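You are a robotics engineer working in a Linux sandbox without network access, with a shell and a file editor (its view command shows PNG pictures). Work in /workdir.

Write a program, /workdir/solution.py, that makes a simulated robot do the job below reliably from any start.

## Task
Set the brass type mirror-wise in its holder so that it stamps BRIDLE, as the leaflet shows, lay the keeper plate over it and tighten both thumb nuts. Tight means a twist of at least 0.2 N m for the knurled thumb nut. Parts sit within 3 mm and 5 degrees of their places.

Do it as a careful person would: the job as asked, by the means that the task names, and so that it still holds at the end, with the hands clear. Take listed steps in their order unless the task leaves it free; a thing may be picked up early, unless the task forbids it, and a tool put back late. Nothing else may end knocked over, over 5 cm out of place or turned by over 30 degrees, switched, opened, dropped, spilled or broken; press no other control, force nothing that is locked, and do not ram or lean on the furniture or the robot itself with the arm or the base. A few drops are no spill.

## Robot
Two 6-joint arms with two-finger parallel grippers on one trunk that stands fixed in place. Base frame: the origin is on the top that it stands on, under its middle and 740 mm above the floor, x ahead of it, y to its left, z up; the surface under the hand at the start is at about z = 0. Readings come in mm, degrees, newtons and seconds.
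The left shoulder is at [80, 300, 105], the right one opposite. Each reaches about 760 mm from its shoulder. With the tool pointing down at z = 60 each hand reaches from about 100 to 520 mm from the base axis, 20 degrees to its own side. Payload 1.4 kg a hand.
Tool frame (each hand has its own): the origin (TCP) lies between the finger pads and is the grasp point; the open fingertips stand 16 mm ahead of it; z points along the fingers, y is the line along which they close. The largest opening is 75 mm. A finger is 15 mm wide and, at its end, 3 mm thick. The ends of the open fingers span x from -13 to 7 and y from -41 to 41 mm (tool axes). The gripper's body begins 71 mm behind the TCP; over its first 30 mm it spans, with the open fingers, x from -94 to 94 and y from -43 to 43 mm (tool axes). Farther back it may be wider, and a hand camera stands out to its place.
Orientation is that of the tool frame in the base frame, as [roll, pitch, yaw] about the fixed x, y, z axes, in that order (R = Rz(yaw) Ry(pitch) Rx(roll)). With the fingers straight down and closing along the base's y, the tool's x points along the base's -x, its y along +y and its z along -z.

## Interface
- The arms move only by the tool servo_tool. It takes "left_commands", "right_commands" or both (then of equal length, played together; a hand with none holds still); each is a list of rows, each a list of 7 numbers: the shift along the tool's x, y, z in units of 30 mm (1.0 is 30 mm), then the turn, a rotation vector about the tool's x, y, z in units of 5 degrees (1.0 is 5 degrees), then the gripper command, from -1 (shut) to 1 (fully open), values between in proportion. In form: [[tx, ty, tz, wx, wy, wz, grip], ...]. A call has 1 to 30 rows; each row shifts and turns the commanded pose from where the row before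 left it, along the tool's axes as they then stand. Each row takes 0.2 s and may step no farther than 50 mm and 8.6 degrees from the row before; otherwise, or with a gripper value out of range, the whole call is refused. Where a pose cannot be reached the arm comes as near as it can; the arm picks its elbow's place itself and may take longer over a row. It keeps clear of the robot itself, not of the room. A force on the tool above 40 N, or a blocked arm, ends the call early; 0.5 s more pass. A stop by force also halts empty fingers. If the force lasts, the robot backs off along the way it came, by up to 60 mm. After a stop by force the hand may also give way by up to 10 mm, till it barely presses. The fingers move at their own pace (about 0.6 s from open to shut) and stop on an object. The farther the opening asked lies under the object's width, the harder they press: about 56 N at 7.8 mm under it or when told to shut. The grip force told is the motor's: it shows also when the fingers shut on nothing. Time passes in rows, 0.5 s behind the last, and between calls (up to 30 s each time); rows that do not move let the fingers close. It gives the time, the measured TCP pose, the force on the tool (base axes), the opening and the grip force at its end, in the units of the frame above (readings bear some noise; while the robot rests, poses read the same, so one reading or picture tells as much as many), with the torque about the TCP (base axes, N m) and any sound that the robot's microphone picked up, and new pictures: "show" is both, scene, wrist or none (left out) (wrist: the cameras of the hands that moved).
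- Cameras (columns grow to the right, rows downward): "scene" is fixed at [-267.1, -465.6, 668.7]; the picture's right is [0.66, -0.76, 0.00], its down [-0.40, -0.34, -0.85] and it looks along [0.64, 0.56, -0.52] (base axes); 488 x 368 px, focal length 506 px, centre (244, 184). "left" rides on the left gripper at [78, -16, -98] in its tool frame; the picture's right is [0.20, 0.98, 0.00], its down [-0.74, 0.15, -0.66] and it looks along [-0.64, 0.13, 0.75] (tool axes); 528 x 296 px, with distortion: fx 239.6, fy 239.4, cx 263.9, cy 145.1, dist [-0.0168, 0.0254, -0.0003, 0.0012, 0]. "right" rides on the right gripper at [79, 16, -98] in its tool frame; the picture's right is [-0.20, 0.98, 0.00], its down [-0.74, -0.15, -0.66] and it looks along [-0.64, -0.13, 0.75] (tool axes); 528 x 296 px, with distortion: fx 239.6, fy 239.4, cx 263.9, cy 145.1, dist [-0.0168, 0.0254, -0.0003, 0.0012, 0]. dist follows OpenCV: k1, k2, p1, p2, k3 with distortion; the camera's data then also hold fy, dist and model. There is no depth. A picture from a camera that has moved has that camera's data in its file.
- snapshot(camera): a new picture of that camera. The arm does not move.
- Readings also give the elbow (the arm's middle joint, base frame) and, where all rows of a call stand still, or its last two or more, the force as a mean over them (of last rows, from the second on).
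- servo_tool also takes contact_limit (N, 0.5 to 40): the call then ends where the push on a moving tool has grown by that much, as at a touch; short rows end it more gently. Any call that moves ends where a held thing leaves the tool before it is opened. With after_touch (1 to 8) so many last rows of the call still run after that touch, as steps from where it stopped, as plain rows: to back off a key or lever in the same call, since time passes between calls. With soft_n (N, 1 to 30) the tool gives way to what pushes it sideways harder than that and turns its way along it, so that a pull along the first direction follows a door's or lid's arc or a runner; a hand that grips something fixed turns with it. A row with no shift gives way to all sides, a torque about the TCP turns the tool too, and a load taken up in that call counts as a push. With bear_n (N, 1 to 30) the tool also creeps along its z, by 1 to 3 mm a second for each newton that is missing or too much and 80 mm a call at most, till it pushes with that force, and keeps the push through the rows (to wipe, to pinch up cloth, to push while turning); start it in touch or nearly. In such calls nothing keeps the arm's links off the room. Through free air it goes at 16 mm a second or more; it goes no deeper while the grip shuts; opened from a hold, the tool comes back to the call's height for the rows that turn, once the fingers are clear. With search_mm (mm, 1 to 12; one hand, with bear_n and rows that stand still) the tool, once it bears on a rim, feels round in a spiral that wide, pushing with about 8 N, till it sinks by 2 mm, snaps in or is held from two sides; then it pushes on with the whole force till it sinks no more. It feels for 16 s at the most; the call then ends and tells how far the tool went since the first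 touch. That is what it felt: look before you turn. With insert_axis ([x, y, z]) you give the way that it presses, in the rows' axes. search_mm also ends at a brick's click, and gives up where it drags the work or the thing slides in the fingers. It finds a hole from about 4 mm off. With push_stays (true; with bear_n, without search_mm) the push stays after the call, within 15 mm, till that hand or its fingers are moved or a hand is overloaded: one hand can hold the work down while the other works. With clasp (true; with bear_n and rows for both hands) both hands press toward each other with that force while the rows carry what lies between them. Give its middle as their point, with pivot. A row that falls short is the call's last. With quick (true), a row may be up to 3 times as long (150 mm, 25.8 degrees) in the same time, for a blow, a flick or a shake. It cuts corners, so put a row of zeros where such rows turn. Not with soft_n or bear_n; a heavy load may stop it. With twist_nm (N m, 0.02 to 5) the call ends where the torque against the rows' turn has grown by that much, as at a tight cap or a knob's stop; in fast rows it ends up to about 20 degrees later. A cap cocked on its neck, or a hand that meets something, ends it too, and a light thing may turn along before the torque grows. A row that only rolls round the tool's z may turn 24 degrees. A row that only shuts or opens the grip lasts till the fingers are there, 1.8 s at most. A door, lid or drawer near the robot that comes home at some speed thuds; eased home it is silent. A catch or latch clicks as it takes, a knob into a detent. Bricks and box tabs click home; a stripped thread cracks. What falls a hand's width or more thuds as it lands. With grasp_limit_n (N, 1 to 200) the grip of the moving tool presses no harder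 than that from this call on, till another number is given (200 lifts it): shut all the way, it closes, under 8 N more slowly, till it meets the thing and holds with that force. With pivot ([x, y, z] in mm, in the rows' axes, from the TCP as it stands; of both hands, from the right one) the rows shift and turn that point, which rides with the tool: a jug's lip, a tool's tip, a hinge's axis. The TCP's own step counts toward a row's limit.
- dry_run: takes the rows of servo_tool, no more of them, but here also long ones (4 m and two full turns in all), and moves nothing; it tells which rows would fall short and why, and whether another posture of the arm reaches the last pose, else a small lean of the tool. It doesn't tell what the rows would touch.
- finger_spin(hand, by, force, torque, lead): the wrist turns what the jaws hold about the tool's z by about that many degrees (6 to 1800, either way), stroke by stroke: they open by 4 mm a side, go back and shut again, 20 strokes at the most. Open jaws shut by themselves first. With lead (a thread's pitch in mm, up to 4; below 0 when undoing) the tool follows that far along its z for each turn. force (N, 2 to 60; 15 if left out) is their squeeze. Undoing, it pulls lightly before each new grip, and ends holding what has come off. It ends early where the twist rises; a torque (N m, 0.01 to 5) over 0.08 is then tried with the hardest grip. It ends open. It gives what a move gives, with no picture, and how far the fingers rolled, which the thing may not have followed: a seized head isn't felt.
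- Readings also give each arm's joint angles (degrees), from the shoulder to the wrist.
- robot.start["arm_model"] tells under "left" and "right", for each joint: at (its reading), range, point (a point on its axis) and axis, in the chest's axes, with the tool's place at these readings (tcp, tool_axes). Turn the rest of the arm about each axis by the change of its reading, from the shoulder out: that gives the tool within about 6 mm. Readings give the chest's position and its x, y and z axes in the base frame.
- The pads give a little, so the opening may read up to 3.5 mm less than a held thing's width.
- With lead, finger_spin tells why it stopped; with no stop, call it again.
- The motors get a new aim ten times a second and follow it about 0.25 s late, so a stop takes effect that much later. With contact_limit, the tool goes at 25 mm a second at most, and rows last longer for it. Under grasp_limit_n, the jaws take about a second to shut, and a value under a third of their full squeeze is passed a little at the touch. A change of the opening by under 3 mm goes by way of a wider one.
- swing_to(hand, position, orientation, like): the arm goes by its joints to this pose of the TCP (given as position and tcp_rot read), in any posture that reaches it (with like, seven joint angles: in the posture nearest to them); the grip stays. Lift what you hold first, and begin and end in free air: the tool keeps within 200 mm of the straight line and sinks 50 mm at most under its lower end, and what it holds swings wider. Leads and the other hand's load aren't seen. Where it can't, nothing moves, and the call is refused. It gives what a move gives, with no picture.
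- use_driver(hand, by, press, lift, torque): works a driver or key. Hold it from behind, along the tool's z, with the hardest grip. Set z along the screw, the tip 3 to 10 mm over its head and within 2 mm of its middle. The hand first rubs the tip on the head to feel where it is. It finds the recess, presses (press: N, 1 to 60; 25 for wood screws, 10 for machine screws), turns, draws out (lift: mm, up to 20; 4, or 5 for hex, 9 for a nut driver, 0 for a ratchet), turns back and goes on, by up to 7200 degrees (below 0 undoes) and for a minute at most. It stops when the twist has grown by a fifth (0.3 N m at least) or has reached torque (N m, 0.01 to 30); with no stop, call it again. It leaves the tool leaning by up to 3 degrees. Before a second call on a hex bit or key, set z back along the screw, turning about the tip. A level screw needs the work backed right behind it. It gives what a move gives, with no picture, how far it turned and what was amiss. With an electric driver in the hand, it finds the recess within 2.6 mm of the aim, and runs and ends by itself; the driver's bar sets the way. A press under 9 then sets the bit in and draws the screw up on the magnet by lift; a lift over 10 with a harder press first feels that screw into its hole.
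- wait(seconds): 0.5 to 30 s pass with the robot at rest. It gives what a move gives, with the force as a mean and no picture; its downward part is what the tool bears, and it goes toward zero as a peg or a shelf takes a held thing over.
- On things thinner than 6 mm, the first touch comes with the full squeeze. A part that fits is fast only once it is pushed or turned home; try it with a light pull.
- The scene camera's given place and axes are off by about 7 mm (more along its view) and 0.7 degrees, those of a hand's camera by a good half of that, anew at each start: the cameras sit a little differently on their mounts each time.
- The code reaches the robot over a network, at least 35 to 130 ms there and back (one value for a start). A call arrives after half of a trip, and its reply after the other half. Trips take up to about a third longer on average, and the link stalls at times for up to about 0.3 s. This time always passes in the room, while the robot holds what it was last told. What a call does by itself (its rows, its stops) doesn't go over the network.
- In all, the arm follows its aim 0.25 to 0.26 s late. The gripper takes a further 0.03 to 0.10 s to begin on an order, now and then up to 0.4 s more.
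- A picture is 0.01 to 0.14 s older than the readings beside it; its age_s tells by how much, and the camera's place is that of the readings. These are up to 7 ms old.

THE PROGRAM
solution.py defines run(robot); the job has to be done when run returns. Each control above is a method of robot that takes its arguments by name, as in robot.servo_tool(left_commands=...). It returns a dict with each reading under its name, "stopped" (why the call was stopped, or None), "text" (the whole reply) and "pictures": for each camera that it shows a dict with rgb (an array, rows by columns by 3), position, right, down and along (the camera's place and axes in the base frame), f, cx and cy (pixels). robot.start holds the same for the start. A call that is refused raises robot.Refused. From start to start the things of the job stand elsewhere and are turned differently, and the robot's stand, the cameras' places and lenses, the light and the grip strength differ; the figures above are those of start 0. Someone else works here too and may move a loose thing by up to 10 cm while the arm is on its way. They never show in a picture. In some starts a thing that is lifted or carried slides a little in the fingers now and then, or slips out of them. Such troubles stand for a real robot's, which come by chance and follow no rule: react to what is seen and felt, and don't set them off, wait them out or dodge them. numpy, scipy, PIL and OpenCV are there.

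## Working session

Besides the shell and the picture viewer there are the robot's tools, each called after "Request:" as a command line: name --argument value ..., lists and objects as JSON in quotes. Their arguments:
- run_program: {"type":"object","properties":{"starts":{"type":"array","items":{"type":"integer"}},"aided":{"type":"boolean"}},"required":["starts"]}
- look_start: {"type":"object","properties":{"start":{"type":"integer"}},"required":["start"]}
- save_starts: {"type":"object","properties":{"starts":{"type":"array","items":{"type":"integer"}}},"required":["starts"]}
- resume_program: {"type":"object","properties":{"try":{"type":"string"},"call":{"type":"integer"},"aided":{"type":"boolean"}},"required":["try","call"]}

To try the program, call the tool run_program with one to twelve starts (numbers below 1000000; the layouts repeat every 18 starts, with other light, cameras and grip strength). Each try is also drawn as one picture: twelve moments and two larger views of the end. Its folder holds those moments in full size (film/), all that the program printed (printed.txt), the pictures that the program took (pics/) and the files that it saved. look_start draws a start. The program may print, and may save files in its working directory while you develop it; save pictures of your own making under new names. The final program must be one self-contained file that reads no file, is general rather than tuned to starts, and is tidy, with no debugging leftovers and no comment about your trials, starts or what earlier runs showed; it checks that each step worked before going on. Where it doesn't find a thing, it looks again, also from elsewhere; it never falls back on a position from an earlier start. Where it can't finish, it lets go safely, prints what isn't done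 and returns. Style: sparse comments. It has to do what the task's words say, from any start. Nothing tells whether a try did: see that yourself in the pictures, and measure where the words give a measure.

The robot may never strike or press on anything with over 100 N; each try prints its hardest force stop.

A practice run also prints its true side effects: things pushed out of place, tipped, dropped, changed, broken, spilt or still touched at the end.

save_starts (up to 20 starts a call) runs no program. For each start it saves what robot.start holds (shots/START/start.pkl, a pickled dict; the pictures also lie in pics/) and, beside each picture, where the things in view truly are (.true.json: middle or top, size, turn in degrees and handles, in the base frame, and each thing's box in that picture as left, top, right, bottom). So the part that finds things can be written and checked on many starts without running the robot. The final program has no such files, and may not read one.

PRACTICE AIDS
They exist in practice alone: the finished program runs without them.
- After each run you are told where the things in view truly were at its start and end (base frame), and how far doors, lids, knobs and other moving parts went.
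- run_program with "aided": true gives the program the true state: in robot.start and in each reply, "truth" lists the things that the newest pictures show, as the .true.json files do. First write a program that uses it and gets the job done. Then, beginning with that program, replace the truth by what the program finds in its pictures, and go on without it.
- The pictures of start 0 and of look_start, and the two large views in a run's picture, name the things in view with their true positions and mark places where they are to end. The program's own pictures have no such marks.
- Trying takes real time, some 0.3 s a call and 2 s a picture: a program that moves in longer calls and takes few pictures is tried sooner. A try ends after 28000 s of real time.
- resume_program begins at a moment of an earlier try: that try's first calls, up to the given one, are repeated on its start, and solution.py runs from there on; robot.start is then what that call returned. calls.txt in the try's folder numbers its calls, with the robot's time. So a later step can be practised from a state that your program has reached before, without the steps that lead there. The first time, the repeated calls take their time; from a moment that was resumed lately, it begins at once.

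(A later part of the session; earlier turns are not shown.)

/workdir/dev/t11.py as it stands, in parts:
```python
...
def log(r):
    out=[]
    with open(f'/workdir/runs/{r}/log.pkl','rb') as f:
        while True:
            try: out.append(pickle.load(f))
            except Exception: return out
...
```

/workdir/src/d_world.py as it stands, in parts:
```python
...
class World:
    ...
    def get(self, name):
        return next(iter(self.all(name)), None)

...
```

```bash
cd /workdir; cat src/g_steps.py; cat dev/wrap.py dev/x4.py dev/x5.py dev/build.py dev/lib.py dev/rp.py dev/t11.py
```

```text
# ---------------------------------------------------------------- the job

class Job(Handler):
    def on_holder(self, x, z, yaw=0):
        return self.world.get('holder').pose @ flat(x, 0, z, yaw)

    def block(self, letter):
        self.search(f'the {letter} block', lambda: self.world.sure(letter), self.stand_up)
        return self.world.get(letter)

    def block_places(self, letter):
        return [self.on_holder(SLOTS[letter], POCKET_FLOOR, yaw) for yaw in ((0, 180) if letter == 'I' else (0,))]

    def offset(self, thing, x, z):
        """Where a thing is against a place on the holder: shifts along, across and up, and its tilt."""
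        T = inv(self.on_holder(x, z)) @ thing.where()
        return np.r_[T[:3, 3], np.degrees(np.arccos(min(1, abs(T[2, 2]))))]

    def seat_block(self, letter):
        """The foot enters the pocket tilted, slides to the near wall and so drops in; then it closes up the row."""
        arm, place = self.fetch(lambda: self.block(letter), lambda: self.block_places(letter))
        block, slot, last = arm.held, SLOTS[letter], letter == WORD[-1]
        yaw = wrap(heading(place) - heading(self.on_holder(0, 0)))

        def aim(along, across, z, tilt):
            return self.on_holder(slot, 0) @ pose((along, across, z), rot('x', tilt) @ rot('z', yaw)) @ inv(block.pose)

        self.hover(arm, aim(-7, 3, POCKET_FLOOR, 8))
        for _ in range(3):
            arm.settle(aim(-7, 3, TYPE_TOP + 9, 8), 2.5, 2)
            arm.lower(aim(-7, 3, POCKET_RIM + 9, 8))
            self.look(arm)
            arm.settle(aim(-7, 3, POCKET_RIM + 6, 8), 2, 1.5, 4)
            along = 10 if last else -6
            arm.aim = arm.reading
            arm.press([aim(along, 3, POCKET_RIM + 4, 8), aim(along, 2, POCKET_RIM - 6, 8), aim(along, -15, POCKET_RIM - 6, 7),
                       aim(along / 2, -10, POCKET_FLOOR - 4, 3), aim(0, 0, POCKET_FLOOR - 6, 0)], 4)
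            if self.offset(block, slot, POCKET_FLOOR)[2] < 3:
                break
            arm.ease(1)
        else:
            raise Setback(f'{block.title} did not go into the pocket')
        arm.press([aim(-4 if last else 16, 0, POCKET_FLOOR - 3, 0)], 4)
        arm.ease()
        along = min(self.offset(block, slot, POCKET_FLOOR)[0], 1)
        self.release(arm, self.on_holder(slot + along, POCKET_FLOOR, yaw), resting(1, 1), 8)
        self.look(arm)

    def work_down(self, arm, aim, floor, reach, sway):
        """Presses the held part down toward floor, circling while it catches; tells whether it got there."""
        def height():
            return self.offset(arm.held, 0, 0)[2]

        arm.aim = arm.reading
        for _ in range(6):
            before = height()
            arm.press([aim(0, 0, max(before - 14, floor - 6), 0)])
            if height() < floor + 1.2:
                return True
            if height() > before - 4:
                depth = height() - 5
                arm.press([aim(*rot('z', phase)[:2, 0] * reach, depth, sway * np.sin(np.radians(1.5 * phase)))
                           for phase in range(0, 720, 45)] + [aim(0, 0, depth, 0)], 6)
                if height() > before - 4:
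                    return False
        return False

    def lay_plate(self):
        arm, place = self.fetch(self.find_plate, lambda: [self.on_holder(0, PLATE_SEAT, yaw) for yaw in (0, 180)])
        plate, yaw = arm.held, heading(place) - heading(self.on_holder(0, 0))

        def aim(along, across, z, spin):
            return self.on_holder(along + .3, z) @ flat(0, across, 0, yaw + spin) @ inv(plate.pose)

        self.hover(arm, aim(0, 0, PLATE_SEAT, 0))
        for _ in range(4):
            arm.settle(aim(0, 0, TYPE_TOP + 5, 0), 1.2, .6)
            self.look(arm)
            arm.settle(aim(0, 0, TYPE_TOP + 1, 0), .7, .35)
            if self.work_down(arm, aim, PLATE_SEAT + 1.5, 3, 1):
                arm.ease()
                self.release(arm, self.on_holder(0, PLATE_SEAT, yaw), np.array([1, 1, 1, 1, .5, .6]))
                return self.look(arm)
            arm.ease(1)
            arm.move(raised(arm.tool, TYPE_TOP + 8 - self.offset(plate, 0, 0)[2]), 6)
        raise Setback('the plate did not go down over the type')

    def nut_on(self, x):
        return next((nut for nut in self.world.all('nut') if not nut.hand and norm(self.offset(nut, x, NUT_SEAT + 3)[:3]) < 7), None)

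    def loose_nut(self, x):
        def loose():
            return [nut for nut in self.world.sure('nut') if nut is not self.nut_on(-x)]

        self.search('a nut', loose)
        return min(loose(), key=lambda nut: (not nut.hand, norm(self.offset(nut, x, 0)[:2])))

    def set_nut(self, x):
        arm, place = self.fetch(lambda: self.loose_nut(x), lambda: [self.on_holder(x, NUT_START, yaw) for yaw in range(0, 360, 15)])
        nut, yaw = arm.held, heading(place) - heading(self.on_holder(0, 0))

        def aim(along, across, z, spin):
            return self.on_holder(x + along, z) @ flat(0, across, 0, yaw + spin) @ inv(nut.pose)

        self.hover(arm, aim(0, 0, NUT_START, 0))
        for _ in range(4):
            arm.settle(aim(0, 0, STUD_TOP + 7, 0), 2, 1.5)
            self.look(arm)
            arm.settle(aim(0, 0, STUD_TOP + 2, 0), .9, 1)
            if self.work_down(arm, aim, NUT_START - 1.3, 3.5, 0) and norm(self.offset(nut, x, 0)[:2]) < 3:
                arm.ease()
                self.release(arm, self.on_holder(x, NUT_START), resting(1, .1), 16)
                return self.look(arm)
            arm.ease(1)
            arm.move(raised(arm.tool, 10), 6)
        raise Setback('the nut did not go onto its stud')

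    def plan_stroke(self, x):
        """The arm, the grasp and the run of headings that turn a nut on this stud farthest in one go."""
        skip, options = [self.nut_on(x), self.world.get('plate'), self.world.get('holder')], []
        for lean, arm in itertools.product(LEANS, self.arms):
            if options and max(options)[0] > 160:
                break
            grasp = Grasp(0, lean, 26, 4.5)
            free = [arm.can_work(self.on_holder(x, NUT_SEAT, -yaw) @ grasp.pose, 42, None, skip, 2, 6) for yaw in range(0, 360, 8)]
            for start in np.flatnonzero(np.array(free) & ~np.roll(free, 1)):
                length = np.argmin(np.roll(free, -start))
                options.append((8 * length - abs(lean), len(options), arm, grasp, -8 * (start + np.arange(length))))
        if not options or len(max(options)[4]) < 4:
            raise Setback('no hand has room to turn the nut')
        return max(options)[2:]

    def tighten(self, x):
        nut = self.nut_on(x)
        arm, grasp, yaws = self.plan_stroke(x)

        def aim(yaw):
            return flat(*nut.pose[:3, 3], heading(self.on_holder(0, 0)) + yaw) @ grasp.pose

        self.use(arm).rise()
        arm.set_opening(42, 0)
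        self.hover(arm, aim(yaws[0]))
        arm.settle(arm.above(aim(yaws[0]), None), 2.5, 2)
        arm.lower(raised(aim(yaws[0]), 4))
        for stroke in range(3 + 3600 // np.ptp(yaws)):
            self.look(arm)
            arm.settle(aim(yaws[0]), 1.5, 2)
            arm.aim = arm.reading
            arm.set_opening(0, 5, grasp_limit_n=self.squeeze)
            if abs(arm.opening - 26) > 2.5:
                arm.set_opening(42, grasp_limit_n=200)
                raise Setback('the nut was not caught on its stud')
            rest = arm.moment[2]
            arm.press([aim(yaw) for yaw in yaws], 12, rest=1)
            twist = arm.moment[2]
            print(f'stroke {stroke} rest {rest} twist {twist} F {arm.force} err {arm.error(aim(yaws[-1]))} open {arm.opening} {arm.reply[arm.name + "_finger_force"]} z {self.offset(nut, x, 0)[:3]}', [l for l in arm.reply['text'].split('\n') if 'sound' in l])
            arm.set_opening(42, grasp_limit_n=200)
            if twist > .25:
                return arm, grasp, yaws, aim
            nut.pose = raised(nut.pose, -min(PITCH * np.ptp(yaws) / 360, self.offset(nut, x, NUT_SEAT)[2]))
            arm.press([aim(yaw) for yaw in yaws[::-1]], 12)
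        raise Setback('the nut does not get tight')

    def insist(self, step, *arguments):
        for tries_left in range(7, -1, -1):
            try:
                return step(*arguments)
            except Setback as setback:
                if not tries_left:
                    raise
                print(f'Trying again: {setback}.')


def run(robot):
    Job(robot).survey()
# ---- development wrapper
import pickle, time, sys, os, traceback
np.set_printoptions(precision=2, suppress=True, linewidth=200)
def tname(t):
    n = t['name']
    return n.split()[2].upper() if 'letter' in n else 'nut' if 'nut' in n else 'plate' if 'plate' in n else 'holder' if 'holder' in n else 'leaflet' if 'leaflet' in n else None
class Recorder:
    def __init__(s, robot):
        s.robot, s.start, s.Refused, s.n, s.truth = robot, robot.start, robot.Refused, 0, {}
        s.f = open('log.pkl', 'wb'); s.keep('start', {}, robot.start); s.t0 = time.time(); s.inside = 0
    def keep(s, name, kw, r):
        pickle.dump((name, kw, dict(r, real=time.time())), s.f); s.f.flush()
        if r.get('pictures'): s.fresh = r.get('truth') or []
    def __getattr__(s, name):
        def call(**kw):
            t = time.time(); r = getattr(s.robot, name)(**kw); s.inside += time.time() - t; s.n += 1; s.keep(name, kw, r)
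            if r.get('stopped'): print(f'   [{s.n}] stopped:', r['stopped'])
            extra = [k for k in r if not k.startswith(('left_', 'right_', 'chest', 'left joints', 'right joints')) and k not in ('stopped', 'text', 'pictures', 'truth', 'time_s')]
            if extra: print(f'   [{s.n}] extra:', {k: r[k] for k in extra})
            return r
        return call
def truth_errors(world, truth, arm):
    out = []
    for th in world.things:
        if th.misses: out.append(th.name + '!' * th.misses)
        if th.seen != world.pictures: continue
        c = [t for t in truth if tname(t) == th.name or th.name == 'block' and 'letter' in t['name']]; W = th.where()
        if th.name == 'leaflet' or not c: out.append(f'{th.name}@{W[0,3]:.0f},{W[1,3]:.0f},{heading(W):.0f}'); continue
        P = carry(W, th.shape.centre)
        t = min(c, key=lambda t: norm(np.array(t['centre'][:2]) - P[:2])); d = P - t['centre']
        a = 0 if th.name == 'nut' else wrap(heading(W) - t['yaw'])
        if th.name in 'IH' or not th.small: a = wrap(2 * a) / 2
        out.append(f"{th.name}{'*' if th.hand else ''} {d[0]:.1f},{d[1]:.1f},{d[2]:.1f},{a:.0f}")
    return ' | '.join(out) + (' hints ' + ' '.join(f'{k[0]}{s[0]:.0f},{s[1]:.0f}' for k, s in world.hints) if world.hints else '')
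REC = None
_init = Sighting.__init__
def _logged(self, world, arm, picture):
    pickle.dump((REC.n, dump_world(world), arm.name, picture, REC.fresh), REC.g); REC.g.flush()
    t = time.time(); _init(self, world, arm, picture)
    print(f'  [{REC.n}] pic {world.pictures} {arm.name[0]} {time.time() - t:.1f}s', truth_errors(world, REC.fresh, arm))
Sighting.__init__ = _logged
SHAPES = dict(BLOCKS, holder=HOLDER, plate=PLATE, nut=NUT, leaflet=LEAFLET, rests=RESTS, block=PLAIN_BLOCK)
def dump_world(w):
    plain = lambda o, drop: {k: v for k, v in vars(o).items() if k not in drop}
    return pickle.dumps(dict(world=plain(w, ('arms', 'things')),
        arms=[dict(plain(a, ('robot', 'world', 'lens', 'model', 'held', 'reply')), lens=vars(a.lens), model=(a.side, a.model.drawn_mount, a.model.errors)) for a in w.arms],
        things=[dict(plain(t, ('shape', 'hand')), hand=t.hand and w.arms.index(t.hand)) for t in w.things]))
def load_world(data, robot=None):
    d = pickle.loads(data); w = World(); vars(w).update(d['world'])
    for a in d['arms']:
        arm = Arm.__new__(Arm); vars(arm).update(a, robot=robot, world=w, held=None); arm.lens = Lens.__new__(Lens); vars(arm.lens).update(a['lens']); arm.model = Calibration(*a['model']); w.arms.append(arm)
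    for t in d['things']:
        th = Thing(t['name'], SHAPES[t['name']], t['pose'], t['slot']); vars(th).update(t); th.hand = None if t['hand'] is None else w.arms[t['hand']]
        if th.hand: th.hand.held = th
        w.things.append(th)
    return w
def checkpoint(job, label=''):
    state = {k: v for k, v in vars(job).items() if k not in ('world', 'arms', 'left', 'right')}
    pickle.dump((dump_world(job.world), state), open(f'cp{REC.n}.pkl', 'wb')); print(f'== checkpoint {REC.n} {label}')
def restore(path, robot):
    data, state = pickle.load(open(path, 'rb')); job = Job.__new__(Job); vars(job).update(state)
    job.world = load_world(data, robot); job.arms = job.world.arms
    for a in job.arms:
        a.read(robot.start)
        if not hasattr(a, 'aim'): a.aim = a.reading
    return job
def begin(robot):
    global REC
    REC = Recorder(robot); REC.g = open('sight.pkl', 'wb'); REC.fresh = robot.start.get('truth') or []
    return REC
def finish():
    print(f'calls {REC.n} real {time.time() - REC.t0:.0f}s of which robot {REC.inside:.0f}s')

VERBOSE = True
_move = Arm.move
def _lmove(self, T, stride=20.0, **o):
    e0 = self.error(T); r = _move(self, T, stride, **o)
    if VERBOSE: print(f'    [{REC.n}] move', e0, '->', self.error(T), 'F', self.force, o or '')
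    return r
Arm.move = _lmove
def traced(cls, name, show=lambda *a, **k: ''):
    f = getattr(cls, name)
    def g(self, *a, **k):
        print(f'[{REC.n}] {name}', show(*a, **k)); t = time.time() - REC.inside; r = f(self, *a, **k); t = time.time() - REC.inside - t
        if t > 3: print(f'   ({name} computed {t:.0f}s)')
        return r
    setattr(cls, name, g)
traced(Handler, 'pick', lambda t, a, g: f'{t.name} {a.name} at {t.pose[:2,3]} grasp {turn_of(g.pose @ pose(R=DOWN)).round()} cost {g.cost}')
traced(Handler, 'set_aside', lambda a, w: f'{w[:2,3]} {heading(w):.0f}')
traced(Handler, 'choose_grasp')
def held_state(arm):
    th, h = arm.held, arm.world.get('holder')
    if not th: return ''
    T = inv(h.pose) @ th.where()
    return f'{th.name} {T[:3, 3]} rot {np.r_[turn_of(T @ flat(0, 0, 0, -heading(T)))[:2], heading(T)]}'
_press = Arm.press
def _lpress(self, targets, *a, **o):
    r = _press(self, targets, *a, **o)
    if VERBOSE: print(f'    [{REC.n}] press ->', held_state(self), 'F', self.force, 'M', self.moment, o or '')
    return r
Arm.press = _lpress
traced(Handler, 'stand_up')

def tr(kind):
    return [(t['centre'], t['yaw'], t['tilt']) for t in REC.fresh if tname(t) == kind]
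traced(Job, 'plan_stroke')
def run(robot):
    robot = begin(robot)
    try:
        job = Job(robot); job.survey(); checkpoint(job)
        for letter in WORD:
            job.insist(job.seat_block, letter); checkpoint(job, letter)
            print({l: job.offset(job.world.get(l), SLOTS[l], POCKET_FLOOR) for l in WORD[:WORD.index(letter) + 1] if job.world.get(l)})
    except Exception: traceback.print_exc(file=sys.stdout)
    finish()
_look = Scout.look
def _llook(self, arm):
    r = _look(self, arm)
    if getattr(self, 'watch', None): print('      true', self.watch, tr(self.watch), tr('holder'), held_state(arm))
    return r
Scout.look = _llook
def run(robot):
    robot = begin(robot)
    try:
        job = Job(robot); job.squeeze = 20
        for arm in job.arms: arm.set_opening(0)
        job.find_slab('holder', flat(420, 110, BOARD, -90)); job.find_leaflet(); job.find_plate()
        job.watch = 'plate'; job.insist(job.lay_plate); checkpoint(job, 'plate')
        job.watch = 'nut'
        x = 100 if job.world.get('holder').pose[0, 3] > 390 else -100
        job.insist(job.set_nut, x); checkpoint(job, 'nut')
        arm, grasp, yaws, aim = job.insist(job.tighten, x); checkpoint(job, 'tight'); print(arm.name, grasp.cost, yaws)
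        job.look(arm)
        for force in (10, 20, 30, 42, 60):
            k = len(yaws) - 6
            arm.press([aim(yaw) for yaw in yaws[::-1][:6]], 12); arm.settle(aim(yaws[k]), 1.5, 2); arm.aim = arm.reading
            arm.set_opening(0, 5, grasp_limit_n=force); print('force', force, arm.reply[arm.name + '_finger_force'], arm.moment)
            for yaw in yaws[k + 1:]:
                arm.press([aim(yaw)], 12, rest=1); print('    twist', arm.moment[2], 'lag', arm.error(aim(yaw))[5])
            arm.set_opening(42, grasp_limit_n=200); job.look(arm)
    except Exception: traceback.print_exc(file=sys.stdout)
    finish()
import sys, glob
def text(extra=()):
    parts = [open(f).read().rstrip('\n') for f in sorted(glob.glob('/workdir/src/[a-z]_*.py'))] + [open(f).read() for f in extra]
    return '\n\n\n'.join(parts).rstrip('\n') + '\n'
if __name__ == '__main__':
    open('/workdir/solution.py', 'w').write(text(sys.argv[1:]))
import os; os.environ['OMP_NUM_THREADS'] = os.environ['OPENBLAS_NUM_THREADS'] = '1'
import sys, pickle, json, time, types; sys.path.insert(0, '/workdir/dev')
import build
from mont import montage
open('/tmp/sol.py', 'w').write(build.text()); sys.path.insert(0, '/tmp')
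import sol
from sol import *
np.set_printoptions(precision=2, suppress=True, linewidth=200)
def tname(t):
    n = t['name']
    return n.split()[2].upper() if 'letter' in n else 'nut' if 'nut' in n else 'plate' if 'plate' in n else 'holder' if 'holder' in n else 'leaflet' if 'leaflet' in n else None
def truth_of(s):
    th = {}
    for c in ('scene', 'left', 'right'):
        for t in json.load(open(f'/workdir/shots/{s % 18}/pics/000_{c}.true.json'))['things']: th[(t['name'], tuple(t['centre']))] = t
    return list(th.values())
def errors(world, truth):
    out = []
    for th in world.things:
        c = [t for t in truth if tname(t) == th.name]; W = th.where()
        if th.name == 'leaflet': out.append(f'leaf {W[0,3]:.0f},{W[1,3]:.0f},{heading(W):.0f}'); continue
        if not c: out.append(f'{th.name}? {W[:3,3].round(0)}'); continue
        t = min(c, key=lambda t: norm(np.array(t['centre'][:2]) - W[:2, 3])); d = W[:2, 3] - t['centre'][:2]
        a = 0 if th.name == 'nut' else wrap(heading(W) - t['yaw'])
        if th.name in 'IH' or not th.small: a = wrap(2 * a) / 2
        out.append(f"{th.name}{'!' * th.misses} {d[0]:.1f},{d[1]:.1f},{a:.0f}")
    return ' | '.join(out)
def overlay(S, rgb, k=2):
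    im = cv2.resize(rgb[..., ::-1], None, fx=k, fy=k, interpolation=cv2.INTER_CUBIC)
    cs = cv2.findContours(cv2.resize(S.view.mask, None, fx=k, fy=k), cv2.RETR_LIST, cv2.CHAIN_APPROX_NONE)[0]; cv2.drawContours(im, cs, -1, (255, 0, 255), 1)
    labels = []
    for th in S.world.things:
        if th.hand not in (None, S.arm): continue
        M = S.relative(th); uv, n, _ = Fit(S.view, th.shape, M, np.eye(6), S.blockers(th)).edges(M)
        c = (0, 255, 0) if th.seen == S.world.pictures else (0, 0, 255)
        for p in (uv + .5) * k - .5: cv2.circle(im, tuple(np.round(p * 16).astype(int)), 8, c, -1, cv2.LINE_AA, 4)
        if len(uv): labels.append((th.name, uv.mean(0) * k, c))
    for kind, spot in S.world.hints:
        p = carry(inv(S.arm.camera), spot)
        if p[2] > 30: cv2.circle(im, tuple((S.view.project(p) * k).astype(int)), 14, (255, 255, 0), 1)
    im = np.ascontiguousarray(im[::-1, ::-1])
    for n, p, c in labels: cv2.putText(im, n, (int(im.shape[1] - p[0] + 15), int(im.shape[0] - p[1] - 15)), 0, .5, c, 1)
    return im
"""rp.py run cols scale pics... : re-runs the sightings from their saved states and draws them"""
from lib import *
exec(open('/workdir/dev/wrap.py').read().replace('Sighting.__init__ = _logged', ''), vars(sol))
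def records(path):
    out = []
    with open(path, 'rb') as f:
        while True:
            try: out.append(pickle.load(f))
            except Exception: return out
def redo(rec):
    n, data, name, pic, truth = rec; w = sol.load_world(data); arm = next(a for a in w.arms if a.name == name)
    return Sighting(w, arm, pic)
def rundir(r):
    import glob; return glob.glob(f'/workdir/runs/*{r}')[-1] if not os.path.isdir(r) else r
if __name__ == '__main__':
    R = records(rundir(sys.argv[1]) + '/sight.pkl'); ims = []; k = float(sys.argv[3])
    first = pickle.loads(R[0][1])['world']['pictures']
    ids = [i for a in sys.argv[4:] for i in (range(int(a.split('-')[0]), int(a.split('-')[-1]) + 1))] or range(first + 1, first + len(R) + 1)
    for i in ids:
        rec = R[i - 1 - first]; S = redo(rec); im = overlay(S, rec[3]['rgb'], k) if k > 0 else np.ascontiguousarray(cv2.resize(rec[3]['rgb'], None, fx=-k, fy=-k, interpolation=cv2.INTER_CUBIC)[::-1, ::-1, ::-1])
        cv2.putText(im, f'{i} [{rec[0]}]', (4, 14), 0, .5, (0, 255, 255), 1); ims.append(im)
        print(i, sol.truth_errors(S.world, rec[4], S.arm)[:230])
    montage(ims, '/tmp/m.png', int(sys.argv[2]))
from lib import *
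def log(r):
    out=[]
    with open(f'/workdir/runs/{r}/log.pkl','rb') as f:
        while True:
            try: out.append(pickle.load(f))
            except Exception: return out
def rd(r,n):
    a,b,c=r[n+'_tcp_rot']; return pose(r[n+'_position'], rot('z',c)@rot('y',b)@rot('x',a))
def jac(q,side):
    T=forward(q,side); J=np.zeros((6,6))
    for j in range(6):
        U=forward(q+1e-3*np.eye(6)[j],side); J[:3,j]=(U[:3,3]-T[:3,3])/np.radians(1e-3)/1000; J[3:,j]=turn_of(U@inv(T))/1e-3
    return J
if __name__=='__main__':
  for run in sys.argv[1:]:
    L=log(run); n='left'; aim=rd(L[0][2],n); X=[];Y=[];Q=[]
    for name,kw,r in L[1:]:
        rows=kw.get(n+'_commands')
        if not rows: continue
        for row in rows: aim=aim@twist(np.array(row[:6])*(30,30,30,5,5,5))
        T=rd(r,n); q=inverse(T,1); qc=inverse(aim,1)
        if qc is None: continue
        tau=jac(q,1).T@np.r_[r[n+'_contact_force'],r[n+'_moment']]
        X.append(np.radians(qc-q));Y.append(tau);Q.append(q)
        if len(X)%6==0: print(len(X), 'aim-read', aim[:3,3]-T[:3,3], turn_of(aim@inv(T)), 'dq', qc-q, 'tau', tau)
    X,Y,Q=map(np.array,(X,Y,Q))
    near=np.abs(np.diff(Q,axis=0)).max(1)<8
    dX,dY=np.diff(X,axis=0)[near],np.diff(Y,axis=0)[near]
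    print(run,'K',[(round(float(-(dX[:,j]@dY[:,j])/(dX[:,j]@dX[:,j])),1), round(float(np.corrcoef(dX[:,j],dY[:,j])[0,1]),2)) for j in range(6)], 'std dq', np.degrees(dX.std(0)))
```

```bash
cd /workdir; grep -n "stroke\|stopped\|Trying\|checkpoint" runs/015_start12/printed.txt | head -40 | cut -c1-260; echo; grep -n "stroke\|stopped\|Trying\|checkpoint" runs/015_start1/printed.txt | head -40 | cut -c1-260
```

```text
44:== checkpoint 46 plate
66:== checkpoint 66 nut
67:[66] plan_stroke 
75:stroke 0 rest 0.02 twist 0.05 F [ 0.9 -0.1  0.6] err [-0.88 -1.28  1.22 -0.3  -0.59 -0.57] open 26.9 16.7 z [-0.52  0.11 33.6 ] []
81:stroke 1 rest 0.0 twist 0.04 F [ 1.5 -0.6 -0.3] err [-0.38 -0.75  0.16 -0.03  0.07 -0.5 ] open 26.1 16.4 z [-0.44  0.13 32.87] []
87:stroke 2 rest 0.04 twist 0.02 F [-0.2  0.5  0.9] err [ 0.27  0.24 -0.21 -0.57  0.39 -0.47] open 26.7 16.4 z [-0.38  0.16 32.18] []
93:stroke 3 rest 0.01 twist 0.02 F [ 0.8 -0.8  0.2] err [-0.57 -1.19 -1.06 -0.32  0.04 -0.77] open 26.3 16.3 z [-0.34  0.16 31.5 ] []
98:stroke 4 rest -0.01 twist 0.02 F [ 0.8 -0.4  0.8] err [ 0.64 -0.17  0.89 -0.09 -0.15 -0.58] open 25.9 16.3 z [-0.32  0.16 30.82] []
103:stroke 5 rest -0.01 twist 0.01 F [ 0.7  0.5 -0.4] err [-0.06 -0.88  1.1  -0.25 -0.05 -0.37] open 26.7 16.3 z [-0.31  0.15 30.14] []
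108:stroke 6 rest 0.0 twist 0.01 F [-0.8  0.9  1.2] err [ 0.55  0.28 -0.45  0.05 -0.15 -0.48] open 25.8 16.6 z [-0.3   0.14 29.46] []
113:stroke 7 rest -0.02 twist -0.04 F [0.6 0.8 0.4] err [-0.06 -0.63  0.06 -0.18  0.55 -0.68] open 26.3 15.4 z [-0.3   0.14 28.79] []
118:stroke 8 rest 0.02 twist 0.03 F [ 0.3 -0.3  0.8] err [ 0.15 -0.88  0.01 -0.14  0.26 -0.68] open 26.7 16.5 z [-0.27  0.15 28.13] []
123:stroke 9 rest -0.04 twist 0.1 F [ 0.5 -0.1  1.3] err [ 0.16 -0.35  0.29  0.14  0.19 -1.39] open 26.8 19.9 z [-0.23  0.16 27.97] []
128:   [137] stopped: stopped in row 30 (left hand): the held thing left the tool; the commanded pose is now the measured one
129:   [137] extra: {'stopped in row 30 (left hand)': 'the held thing left the tool; the commanded pose is now the measured one'}
131:stroke 10 rest 0.01 twist 0.04 F [-1.8  0.1 -1.1] err [ 10.05  16.63   0.65   3.66  -3.08 -15.76] open 0.0 0.0 z [-0.18  0.17 27.97] []
141:Trying again: the nut was not caught on its stud.
142:[147] plan_stroke 
152:Trying again: the nut was not caught on its stud.
153:[157] plan_stroke 
157:    arm, grasp, yaws, aim = job.insist(job.tighten, x); checkpoint(job, 'tight'); print(arm.name, grasp.cost, yaws)

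30:== checkpoint 32 plate
52:== checkpoint 52 nut
53:[52] plan_stroke 
62:stroke 0 rest 0.02 twist 0.01 F [ 2.1  0.3 -0.5] err [-0.37  0.67 -0.18  0.36 -0.03 -0.83] open 26.0 16.3 z [ 0.58  0.06 33.8 ] []
68:stroke 1 rest 0.01 twist 0.02 F [-0.4  1.8 -3.5] err [-0.25 -0.49  0.3   0.19 -0.18 -0.46] open 26.8 15.7 z [ 0.6   0.1  33.28] []
74:stroke 2 rest 0.0 twist 0.06 F [-0.8  0.6  0.5] err [ 0.24  1.03  0.89  0.37 -0.08 -0.68] open 26.1 16.4 z [ 0.62  0.1  32.81] []
80:stroke 3 rest -0.05 twist -0.01 F [ 3.1 -1.7  0. ] err [ 0.39  1.22 -1.46  0.12  0.1  -0.67] open 26.6 15.9 z [ 0.61  0.12 32.35] []
85:stroke 4 rest -0.05 twist 0.03 F [ 3.  -2.3  1.4] err [-0.1   0.5  -1.09  0.39  0.14 -0.59] open 26.0 16.0 z [ 0.62  0.13 31.88] []
90:stroke 5 rest 0.01 twist 0.02 F [-1.  -2.2  0. ] err [-0.59  0.21  0.34  0.44 -0.4  -0.8 ] open 25.9 15.9 z [ 0.62  0.14 31.42] []
96:stroke 6 rest -0.02 twist 0.02 F [-1.3  0.8  1. ] err [-0.17  0.5   0.45  0.61 -0.17 -0.64] open 26.6 16.3 z [ 0.62  0.14 30.95] []
101:stroke 7 rest 0.02 twist 0.03 F [ 3.3 -1.9  1. ] err [ 0.48  1.59  2.3   0.51 -0.47 -0.78] open 25.8 16.1 z [ 0.62  0.14 30.49] []
106:stroke 8 rest -0.04 twist 0.03 F [ 0.5 -0.7 -1.1] err [ 0.3   1.15  0.74 -0.17 -0.2  -0.65] open 26.5 16.3 z [ 0.63  0.14 30.04] []
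111:stroke 9 rest -0.05 twist 0.04 F [-0.9  0.2  0.5] err [-1.07 -1.34  0.13 -0.03 -0.31 -0.64] open 26.3 16.3 z [ 0.64  0.14 29.58] []
116:stroke 10 rest 0.04 twist -0.02 F [ 2.3 -1.4  0.4] err [ 0.06  0.31 -2.38  0.5  -0.1  -0.22] open 25.8 15.7 z [ 0.65  0.14 29.12] []
121:stroke 11 rest -0.03 twist 0.03 F [ 1.6 -1.8  0.4] err [ 0.93  1.9   0.37  0.44 -0.19 -0.8 ] open 26.6 16.0 z [ 0.65  0.12 28.67] []
126:stroke 12 rest 0.02 twist 0.06 F [ 2.1 -0.6  0.4] err [-0.54 -0.3  -0.42  0.62  0.05 -0.85] open 25.7 15.9 z [ 0.68  0.1  28.23] []
131:   [130] stopped: stopped in row 14 (left hand): the held thing left the tool; the commanded pose is now the measured one
132:   [130] extra: {'stopped in row 14 (left hand)': 'the held thing left the tool; the commanded pose is now the measured one'}
134:stroke 13 rest 0.01 twist 0.01 F [ 3.2 -1.5  0.3] err [-10.38  16.16  -3.35   5.18  -0.37 -76.33] open 8.8 0.1 z [ 0.7   0.08 28.01] []
144:   [140] stopped: stopped in row 14 (left hand): the held thing left the tool; the commanded pose is now the measured one
145:   [140] extra: {'stopped in row 14 (left hand)': 'the held thing left the tool; the commanded pose is now the measured one'}
147:stroke 14 rest -0.03 twist -0.01 F [-3.   2.3 -1.8] err [ -3.88   7.14  -0.03   2.08  -0.88 -91.11] open 11.8 0.2 z [ 3.28 -2.9  28.04] []
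157:   [150] stopped: stopped in row 20 (left hand): the held thing left the tool; the commanded pose is now the measured one
158:   [150] extra: {'stopped in row 20 (left hand)': 'the held thing left the tool; the commanded pose is now the measured one'}
160:stroke 15 rest -0.04 twist 0.02 F [-2.   1.4  0.1] err [  5.13  17.15   0.13   2.39  -0.72 -31.54] open 10.7 0.1 z [-0.51 -0.91 27.72] []
169:Trying again: the nut was not caught on its stud.
170:[160] plan_stroke 
183:Trying again: the nut was not caught on its stud.
184:[174] plan_stroke 
211:stroke 0 rest 0.08 twist 0.09 F [ 1.1 -1.5  1.6] err [ 1.82  0.07  2.41  0.08 -0.63 -1.17] open 26.5 19.0 z [ 1.55 -3.15 27.76] []
216:   [199] stopped: stopped in row 21 (left hand): the held thing left the tool; the commanded pose is now the measured one
217:   [199] extra: {'stopped in row 21 (left hand)': 'the held thing left the tool; the commanded pose is now the measured one'}
219:stroke 1 rest -0.08 twist 0.0 F [-1.7  1.3 -0.5] err [ -1.26  18.39  -1.03   4.53  -2.48 -68.48] open 6.4 0.1 z [ 1.65 -2.3  28.03] []
229:Trying again: the nut was not caught on its stud.
230:[209] plan_stroke 
241:Trying again: the nut was not caught on its stud.
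242:[219] plan_stroke 
250:Trying again: the nut was not caught on its stud.
251:[227] plan_stroke 
255:    arm, grasp, yaws, aim = job.insist(job.tighten, x); checkpoint(job, 'tight'); print(arm.name, grasp.cost, yaws)
```

```bash
cd /workdir; sed -n 120,142p runs/015_start12/calls.txt | cut -c1-200; python3 - <<'E'
import sys; sys.path.insert(0,'dev')
from t11 import *
L=log('015_start12')
for i in (128,129,130,131,132,133,134,135,136,137):
    n,kw,r=L[i]
    print(i,n,{k:(v if not k.endswith('commands') else len(v)) for k,v in kw.items()}); print(r['text'][:900]); print()
E
```

```text
120 258.9 s servo_tool
121 265.5 s servo_tool
122 266.3 s servo_tool
123 269.4 s servo_tool
124 275.9 s servo_tool
125 276.7 s servo_tool
126 278.1 s servo_tool
127 284.6 s servo_tool
128 285.4 s servo_tool
129 288.6 s servo_tool
130 295.2 s servo_tool
131 295.9 s servo_tool
132 297.3 s servo_tool
133 303.9 s servo_tool
134 304.7 s servo_tool
135 305.8 s servo_tool
136 308.5 s servo_tool
137 315.0 s servo_tool
138 316.4 s servo_tool
139 322.9 s servo_tool
140 323.7 s servo_tool
141 325.2 s servo_tool
142 326.0 s servo_tool
128 servo_tool {'left_commands': 1, 'show': 'wrist'}
time_s: 285.4
left_position: [366.8, 233.5, 58.0]
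left_tcp_rot: [-179.0, -2.6, -76.0]
left_contact_force: [-0.1, -0.6, 0.1]
left_mean force: [0.72, -0.2, 0.09]
left_moment: [0.02, 0.0, 0.0]
left_gripper_width: 42.5
left_finger_force: 0.0
left_joint angles: [3.3, 6.1, 0.0, 114.2, 58.0, 87.8, 107.4]
left_elbow: [108.6, 297.2, 368.3]
right_position: [262.6, -392.7, 165.7]
right_tcp_rot: [180.0, 7.9, 155.3]
right_contact_force: [-0.7, 0.0, 0.1]
right_mean force: [-0.35, 0.03, 0.24]
right_moment: [-0.02, 0.01, 0.0]
right_gripper_width: 0.0
right_finger_force: 42.9
right_joint angles: [-24.6, -7.7, 0.0, 101.6, 78.2, 90.0, 0.1]
right_elbow: [45.0, -292.9, 369.1]
left joints allow a turn about the tool's z of: [240.0, -10.0]
chest position: [0.0, 0.2, 104.9]
chest axes: [[1.0, 0.0, 0.0], [0.0, 1.0, 0.0], [0.0, 0.0, 1.0]]

129 servo_tool {'left_commands': 5, 'grasp_limit_n': 20}
time_s: 288.6
left_position: [367.2, 233.7, 58.1]
left_tcp_rot: [-178.5, -2.7, -75.9]
left_contact_force: [2.3, 1.4, 0.2]
left_mean force: [0.69, 0.2, 0.26]
left_moment: [-0.05, 0.12, -0.04]
left_gripper_width: 26.4
left_finger_force: 16.1
left_joint angles: [3.3, 5.7, 0.0, 114.6, 57.5, 87.8, 107.5]
left_elbow: [106.5, 297.1, 367.0]
right_position: [262.6, -392.7, 165.7]
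right_tcp_rot: [180.0, 7.9, 155.3]
right_contact_force: [0.4, 0.2, 0.6]
right_mean force: [0.09, 0.0, 0.06]
right_moment: [-0.07, -0.03, 0.03]
right_gripper_width: 0.0
right_finger_force: 42.6
right_joint angles: [-24.6, -7.7, 0.0, 101.6, 78.2, 90.0, 0.1]
right_elbow: [45.0, -292.9, 369.1]
left joints allow a turn about the tool's z of: [240.0, -10.0]
chest position: [0.0, 0.2, 104.9]
chest axes: [[1.0, 0.0, 0.0], [0.0, 1.0, 0.0], [0.0, 0.0, 1.0]]

130 servo_tool {'left_commands': 30}
time_s: 295.2
left_position: [363.0, 233.8, 55.0]
left_tcp_rot: [177.4, 1.6, 53.3]
left_contact_force: [1.2, -1.3, 1.2]
left_moment: [-0.03, 0.01, 0.16]
left_gripper_width: 26.9
left_finger_force: 20.1
left_joint angles: [18.9, 5.2, 0.0, 115.0, 57.7, 87.7, -107.8]
left_elbow: [101.8, 286.0, 369.7]
right_position: [262.6, -392.7, 165.7]
right_tcp_rot: [180.0, 7.9, 155.3]
right_contact_force: [0.3, 0.4, 0.3]
right_moment: [0.03, 0.0, -0.01]
right_gripper_width: 0.0
right_finger_force: 42.5
right_joint angles: [-24.6, -7.7, 0.0, 101.6, 78.2, 90.0, 0.1]
right_elbow: [45.0, -292.9, 369.1]
left joints allow a turn about the tool's z of: [0.0, -240.0]
chest position: [0.0, 0.2, 104.9]
chest axes: [[1.0, 0.0, 0.0], [0.0, 1.0, 0.0], [0.0, 0.0, 1.0]]

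131 servo_tool {'left_commands': 1}
time_s: 295.9
left_position: [363.1, 234.0, 54.9]
left_tcp_rot: [177.4, 1.6, 53.3]
left_contact_force: [0.5, -0.1, 1.3]
left_mean force: [0.09, -0.11, 0.75]
left_moment: [0.0, 0.01, 0.1]
left_gripper_width: 26.8
left_finger_force: 19.9
left_joint angles: [18.8, 5.2, 0.0, 115.0, 57.7, 87.7, -107.8]
left_elbow: [101.8, 286.0, 369.7]
right_position: [262.6, -392.7, 165.7]
right_tcp_rot: [180.0, 7.9, 155.3]
right_contact_force: [0.0, 0.7, -0.6]
right_mean force: [0.07, -0.08, 0.22]
right_moment: [0.01, -0.01, 0.0]
right_gripper_width: 0.0
right_finger_force: 43.2
right_joint angles: [-24.6, -7.7, 0.0, 101.6, 78.2, 90.0, 0.1]
right_elbow: [45.0, -292.9, 369.1]
left joints allow a turn about the tool's z of: [0.0, -240.0]
chest position: [0.0, 0.2, 104.9]
chest axes: [[1.0, 0.0, 0.0], [0.0, 1.0, 0.0], [0.0, 0.0, 1.0]]

132 servo_tool {'left_commands': 3, 'grasp_limit_n': 200}
time_s: 297.3
left_position: [363.1, 233.7, 55.3]
left_tcp_rot: [177.3, 1.6, 52.4]
left_contact_force: [1.2, 0.7, 0.3]
left_mean force: [0.29, -0.32, -0.02]
left_moment: [0.0, 0.02, 0.03]
left_gripper_width: 41.9
left_finger_force: 0.0
left_joint angles: [18.8, 5.2, 0.0, 115.0, 57.7, 87.7, -108.7]
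left_elbow: [101.8, 286.0, 369.7]
right_position: [262.6, -392.7, 165.7]
right_tcp_rot: [180.0, 7.9, 155.3]
right_contact_force: [-1.4, 0.5, -0.6]
right_mean force: [-0.05, -0.31, -0.12]
right_moment: [-0.01, -0.01, 0.02]
right_gripper_width: 0.0
right_finger_force: 42.8
right_joint angles: [-24.6, -7.7, 0.0, 101.6, 78.2, 90.0, 0.1]
right_elbow: [45.0, -292.9, 369.1]
left joints allow a turn about the tool's z of: [0.0, -240.0]
chest position: [0.0, 0.2, 104.9]
chest axes: [[1.0, 0.0, 0.0], [0.0, 1.0, 0.0], [0.0, 0.0, 1.0]]

133 servo_tool {'left_commands': 30}
time_s: 303.9
left_position: [367.0, 235.7, 57.5]
left_tcp_rot: [-178.9, -2.7, -76.4]
left_contact_force: [1.6, 0.3, -0.2]
left_moment: [-0.02, -0.03, 0.01]
left_gripper_width: 41.9
left_finger_force: 0.1
left_joint angles: [2.9, 6.1, 0.0, 114.3, 57.8, 87.7, 106.6]
left_elbow: [109.6, 298.7, 368.0]
right_position: [262.6, -392.7, 165.7]
right_tcp_rot: [180.0, 7.9, 155.3]
right_contact_force: [0.1, 0.7, 0.4]
right_moment: [0.02, -0.01, 0.01]
right_gripper_width: 0.0
right_finger_force: 43.1
right_joint angles: [-24.6, -7.7, 0.0, 101.6, 78.2, 90.0, 0.1]
right_elbow: [45.0, -292.9, 369.1]
left joints allow a turn about the tool's z of: [240.0, -10.0]
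chest position: [0.0, 0.2, 104.9]
chest axes: [[1.0, 0.0, 0.0], [0.0, 1.0, 0.0], [0.0, 0.0, 1.0]]

134 servo_tool {'left_commands': 1, 'show': 'wrist'}
time_s: 304.7
left_position: [367.0, 236.1, 57.3]
left_tcp_rot: [-178.9, -2.7, -76.4]
left_contact_force: [0.0, -0.5, 0.2]
left_mean force: [0.66, 0.04, 0.09]
left_moment: [-0.04, 0.0, -0.01]
left_gripper_width: 41.9
left_finger_force: 0.0
left_joint angles: [2.9, 6.1, 0.0, 114.3, 57.8, 87.8, 106.5]
left_elbow: [109.6, 298.7, 368.0]
right_position: [262.6, -392.7, 165.7]
right_tcp_rot: [180.0, 7.9, 155.3]
right_contact_force: [-0.2, 0.4, 0.5]
right_mean force: [0.0, 0.42, 0.19]
right_moment: [-0.01, 0.0, -0.02]
right_gripper_width: 0.0
right_finger_force: 42.8
right_joint angles: [-24.6, -7.7, 0.0, 101.6, 78.2, 90.0, 0.1]
right_elbow: [45.0, -292.9, 369.1]
left joints allow a turn about the tool's z of: [240.0, -10.0]
chest position: [0.0, 0.2, 104.9]
chest axes: [[1.0, 0.0, 0.0], [0.0, 1.0, 0.0], [0.0, 0.0, 1.0]]

135 servo_tool {'left_commands': 1}
time_s: 305.8
left_position: [366.8, 234.2, 57.5]
left_tcp_rot: [-179.0, -2.5, -75.7]
left_contact_force: [-1.9, 0.4, -1.1]
left_moment: [0.0, -0.02, -0.01]
left_gripper_width: 41.9
left_finger_force: 0.0
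left_joint angles: [3.3, 6.1, 0.0, 114.2, 58.0, 87.9, 107.7]
left_elbow: [103.8, 295.9, 368.6]
right_position: [262.6, -392.8, 165.7]
right_tcp_rot: [180.0, 7.9, 155.3]
right_contact_force: [0.7, -0.1, 0.5]
right_moment: [-0.02, 0.02, -0.02]
right_gripper_width: 0.0
right_finger_force: 42.7
right_joint angles: [-24.6, -7.7, 0.0, 101.6, 78.2, 90.0, 0.1]
right_elbow: [45.0, -292.9, 369.1]
left joints allow a turn about the tool's z of: [240.0, 0.0]
chest position: [0.0, 0.2, 104.9]
chest axes: [[1.0, 0.0, 0.0], [0.0, 1.0, 0.0], [0.0, 0.0, 1.0]]

136 servo_tool {'left_commands': 5, 'grasp_limit_n': 20}
time_s: 308.5
left_position: [367.3, 234.1, 58.9]
left_tcp_rot: [-178.8, -2.5, -75.7]
left_contact_force: [-0.5, -0.2, 0.6]
left_mean force: [-0.04, 0.12, -0.05]
left_moment: [-0.03, 0.06, 0.01]
left_gripper_width: 26.0
left_finger_force: 16.9
left_joint angles: [3.4, 5.9, 0.0, 114.2, 58.0, 88.0, 107.8]
left_elbow: [107.8, 295.8, 370.2]
right_position: [262.6, -392.7, 165.7]
right_tcp_rot: [180.0, 7.9, 155.4]
right_contact_force: [-0.2, 0.9, 0.0]
right_mean force: [0.08, -0.1, 0.04]
right_moment: [-0.02, 0.0, 0.0]
right_gripper_width: 0.0
right_finger_force: 42.9
right_joint angles: [-24.6, -7.7, 0.0, 101.6, 78.2, 90.1, 0.1]
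right_elbow: [45.0, -292.9, 369.1]
left joints allow a turn about the tool's z of: [240.0, 0.0]
chest position: [0.0, 0.2, 104.9]
chest axes: [[1.0, 0.0, 0.0], [0.0, 1.0, 0.0], [0.0, 0.0, 1.0]]

137 servo_tool {'left_commands': 30}
time_s: 315.0
left_position: [353.1, 216.4, 54.7]
left_tcp_rot: [178.9, 6.9, 67.6]
left_contact_force: [-1.8, 0.1, -1.1]
left_moment: [0.0, 0.02, 0.04]
left_gripper_width: 0.0
left_finger_force: 0.0
left_joint angles: [20.3, 7.8, 0.0, 111.5, 59.8, 83.1, -91.9]
left_elbow: [113.2, 279.9, 369.7]
right_position: [262.7, -392.5, 165.7]
right_tcp_rot: [180.0, 7.9, 155.4]
right_contact_force: [0.6, 0.4, 0.3]
right_moment: [0.0, 0.03, -0.01]
right_gripper_width: 0.0
right_finger_force: 42.8
right_joint angles: [-24.5, -7.7, 0.0, 101.6, 78.2, 90.1, 0.1]
right_elbow: [45.0, -292.9, 369.1]
left joints allow a turn about the tool's z of: [20.0, -220.0]
chest position: [0.0, 0.2, 104.9]
chest axes: [[1.0, 0.0, 0.0], [0.0, 1.0, 0.0], [0.0, 0.0, 1.0]]
stopped in row 30 (left hand): the held thing left the tool; the commanded pose is now the measured one
```

```bash
cd /workdir; ls runs/015_start12 runs/015_start12/film | head -60; python3 - <<'E'
import sys; sys.path.insert(0,'dev')
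from t11 import *
L=log('015_start12')
for i in (128,134,139,146):
    n,kw,r=L[i]
    for t in r.get('truth') or []:
        if 'nut' in t['name'] or 'holder' in t['name'] or 'plate' in t['name']: print(i,t)
E
```

```text
runs/015_start12:
calls.txt
cp46.pkl
cp66.pkl
film
film.png
log.pkl
pics
printed.txt
sight.pkl
solution.py

runs/015_start12/film:
00_0s.png
01_23s.png
02_40s.png
03_65s.png
04_87s.png
05_107s.png
06_129s.png
07_160s.png
08_193s.png
09_246s.png
10_304s.png
11_348s.png
128 {'name': 'slotted keeper plate', 'centre': [366.0, 134.0, 33.0], 'size': [232.0, 46.0, 8.0], 'yaw': -90.0, 'tilt': 0, 'foot_top_z': [29.0, 37.0]}
128 {'name': 'knurled thumb nut', 'centre': [366.0, 235.0, 43.0], 'size': [28.0, 26.0, 12.0], 'yaw': 133.0, 'tilt': 0, 'foot_top_z': [37.0, 49.0]}
128 {'name': 'knurled thumb nut', 'centre': [147.0, -25.0, 15.0], 'size': [28.0, 26.0, 12.0], 'yaw': 66.0, 'tilt': 0, 'foot_top_z': [9.0, 21.0]}
128 {'name': 'steel type holder', 'centre': [365.0, 135.0, 28.0], 'size': [236.0, 58.0, 37.0], 'yaw': -90.0, 'tilt': 0, 'foot_top_z': [9.0, 46.0]}
134 {'name': 'slotted keeper plate', 'centre': [366.0, 134.0, 33.0], 'size': [232.0, 46.0, 8.0], 'yaw': -90.0, 'tilt': 0, 'foot_top_z': [29.0, 37.0]}
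134 {'name': 'knurled thumb nut', 'centre': [366.0, 235.0, 43.0], 'size': [28.0, 26.0, 12.0], 'yaw': 31.0, 'tilt': 0, 'foot_top_z': [37.0, 49.0]}
134 {'name': 'knurled thumb nut', 'centre': [147.0, -25.0, 15.0], 'size': [28.0, 26.0, 12.0], 'yaw': 66.0, 'tilt': 0, 'foot_top_z': [9.0, 21.0]}
134 {'name': 'steel type holder', 'centre': [365.0, 135.0, 28.0], 'size': [236.0, 58.0, 37.0], 'yaw': -90.0, 'tilt': 0, 'foot_top_z': [9.0, 46.0]}
139 {'name': 'slotted keeper plate', 'centre': [366.0, 134.0, 33.0], 'size': [232.0, 46.0, 8.0], 'yaw': -90.0, 'tilt': 0, 'foot_top_z': [29.0, 37.0]}
139 {'name': 'knurled thumb nut', 'centre': [365.0, 235.0, 43.0], 'size': [28.0, 26.0, 12.0], 'yaw': 30.0, 'tilt': 0, 'foot_top_z': [37.0, 49.0]}
139 {'name': 'knurled thumb nut', 'centre': [147.0, -25.0, 15.0], 'size': [28.0, 26.0, 12.0], 'yaw': 66.0, 'tilt': 0, 'foot_top_z': [9.0, 21.0]}
139 {'name': 'steel type holder', 'centre': [365.0, 135.0, 28.0], 'size': [236.0, 58.0, 37.0], 'yaw': -90.0, 'tilt': 0, 'foot_top_z': [9.0, 46.0]}
146 {'name': 'slotted keeper plate', 'centre': [345.0, 128.0, 33.0], 'size': [232.0, 46.0, 8.0], 'yaw': -79.0, 'tilt': 0, 'foot_top_z': [29.0, 37.0]}
146 {'name': 'knurled thumb nut', 'centre': [324.0, 227.0, 43.0], 'size': [28.0, 26.0, 12.0], 'yaw': 41.0, 'tilt': 0, 'foot_top_z': [37.0, 49.0]}
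146 {'name': 'knurled thumb nut', 'centre': [147.0, -25.0, 15.0], 'size': [28.0, 26.0, 12.0], 'yaw': 67.0, 'tilt': 0, 'foot_top_z': [9.0, 21.0]}
146 {'name': 'steel type holder', 'centre': [344.0, 129.0, 28.0], 'size': [236.0, 58.0, 37.0], 'yaw': -79.0, 'tilt': 0, 'foot_top_z': [9.0, 46.0]}
```

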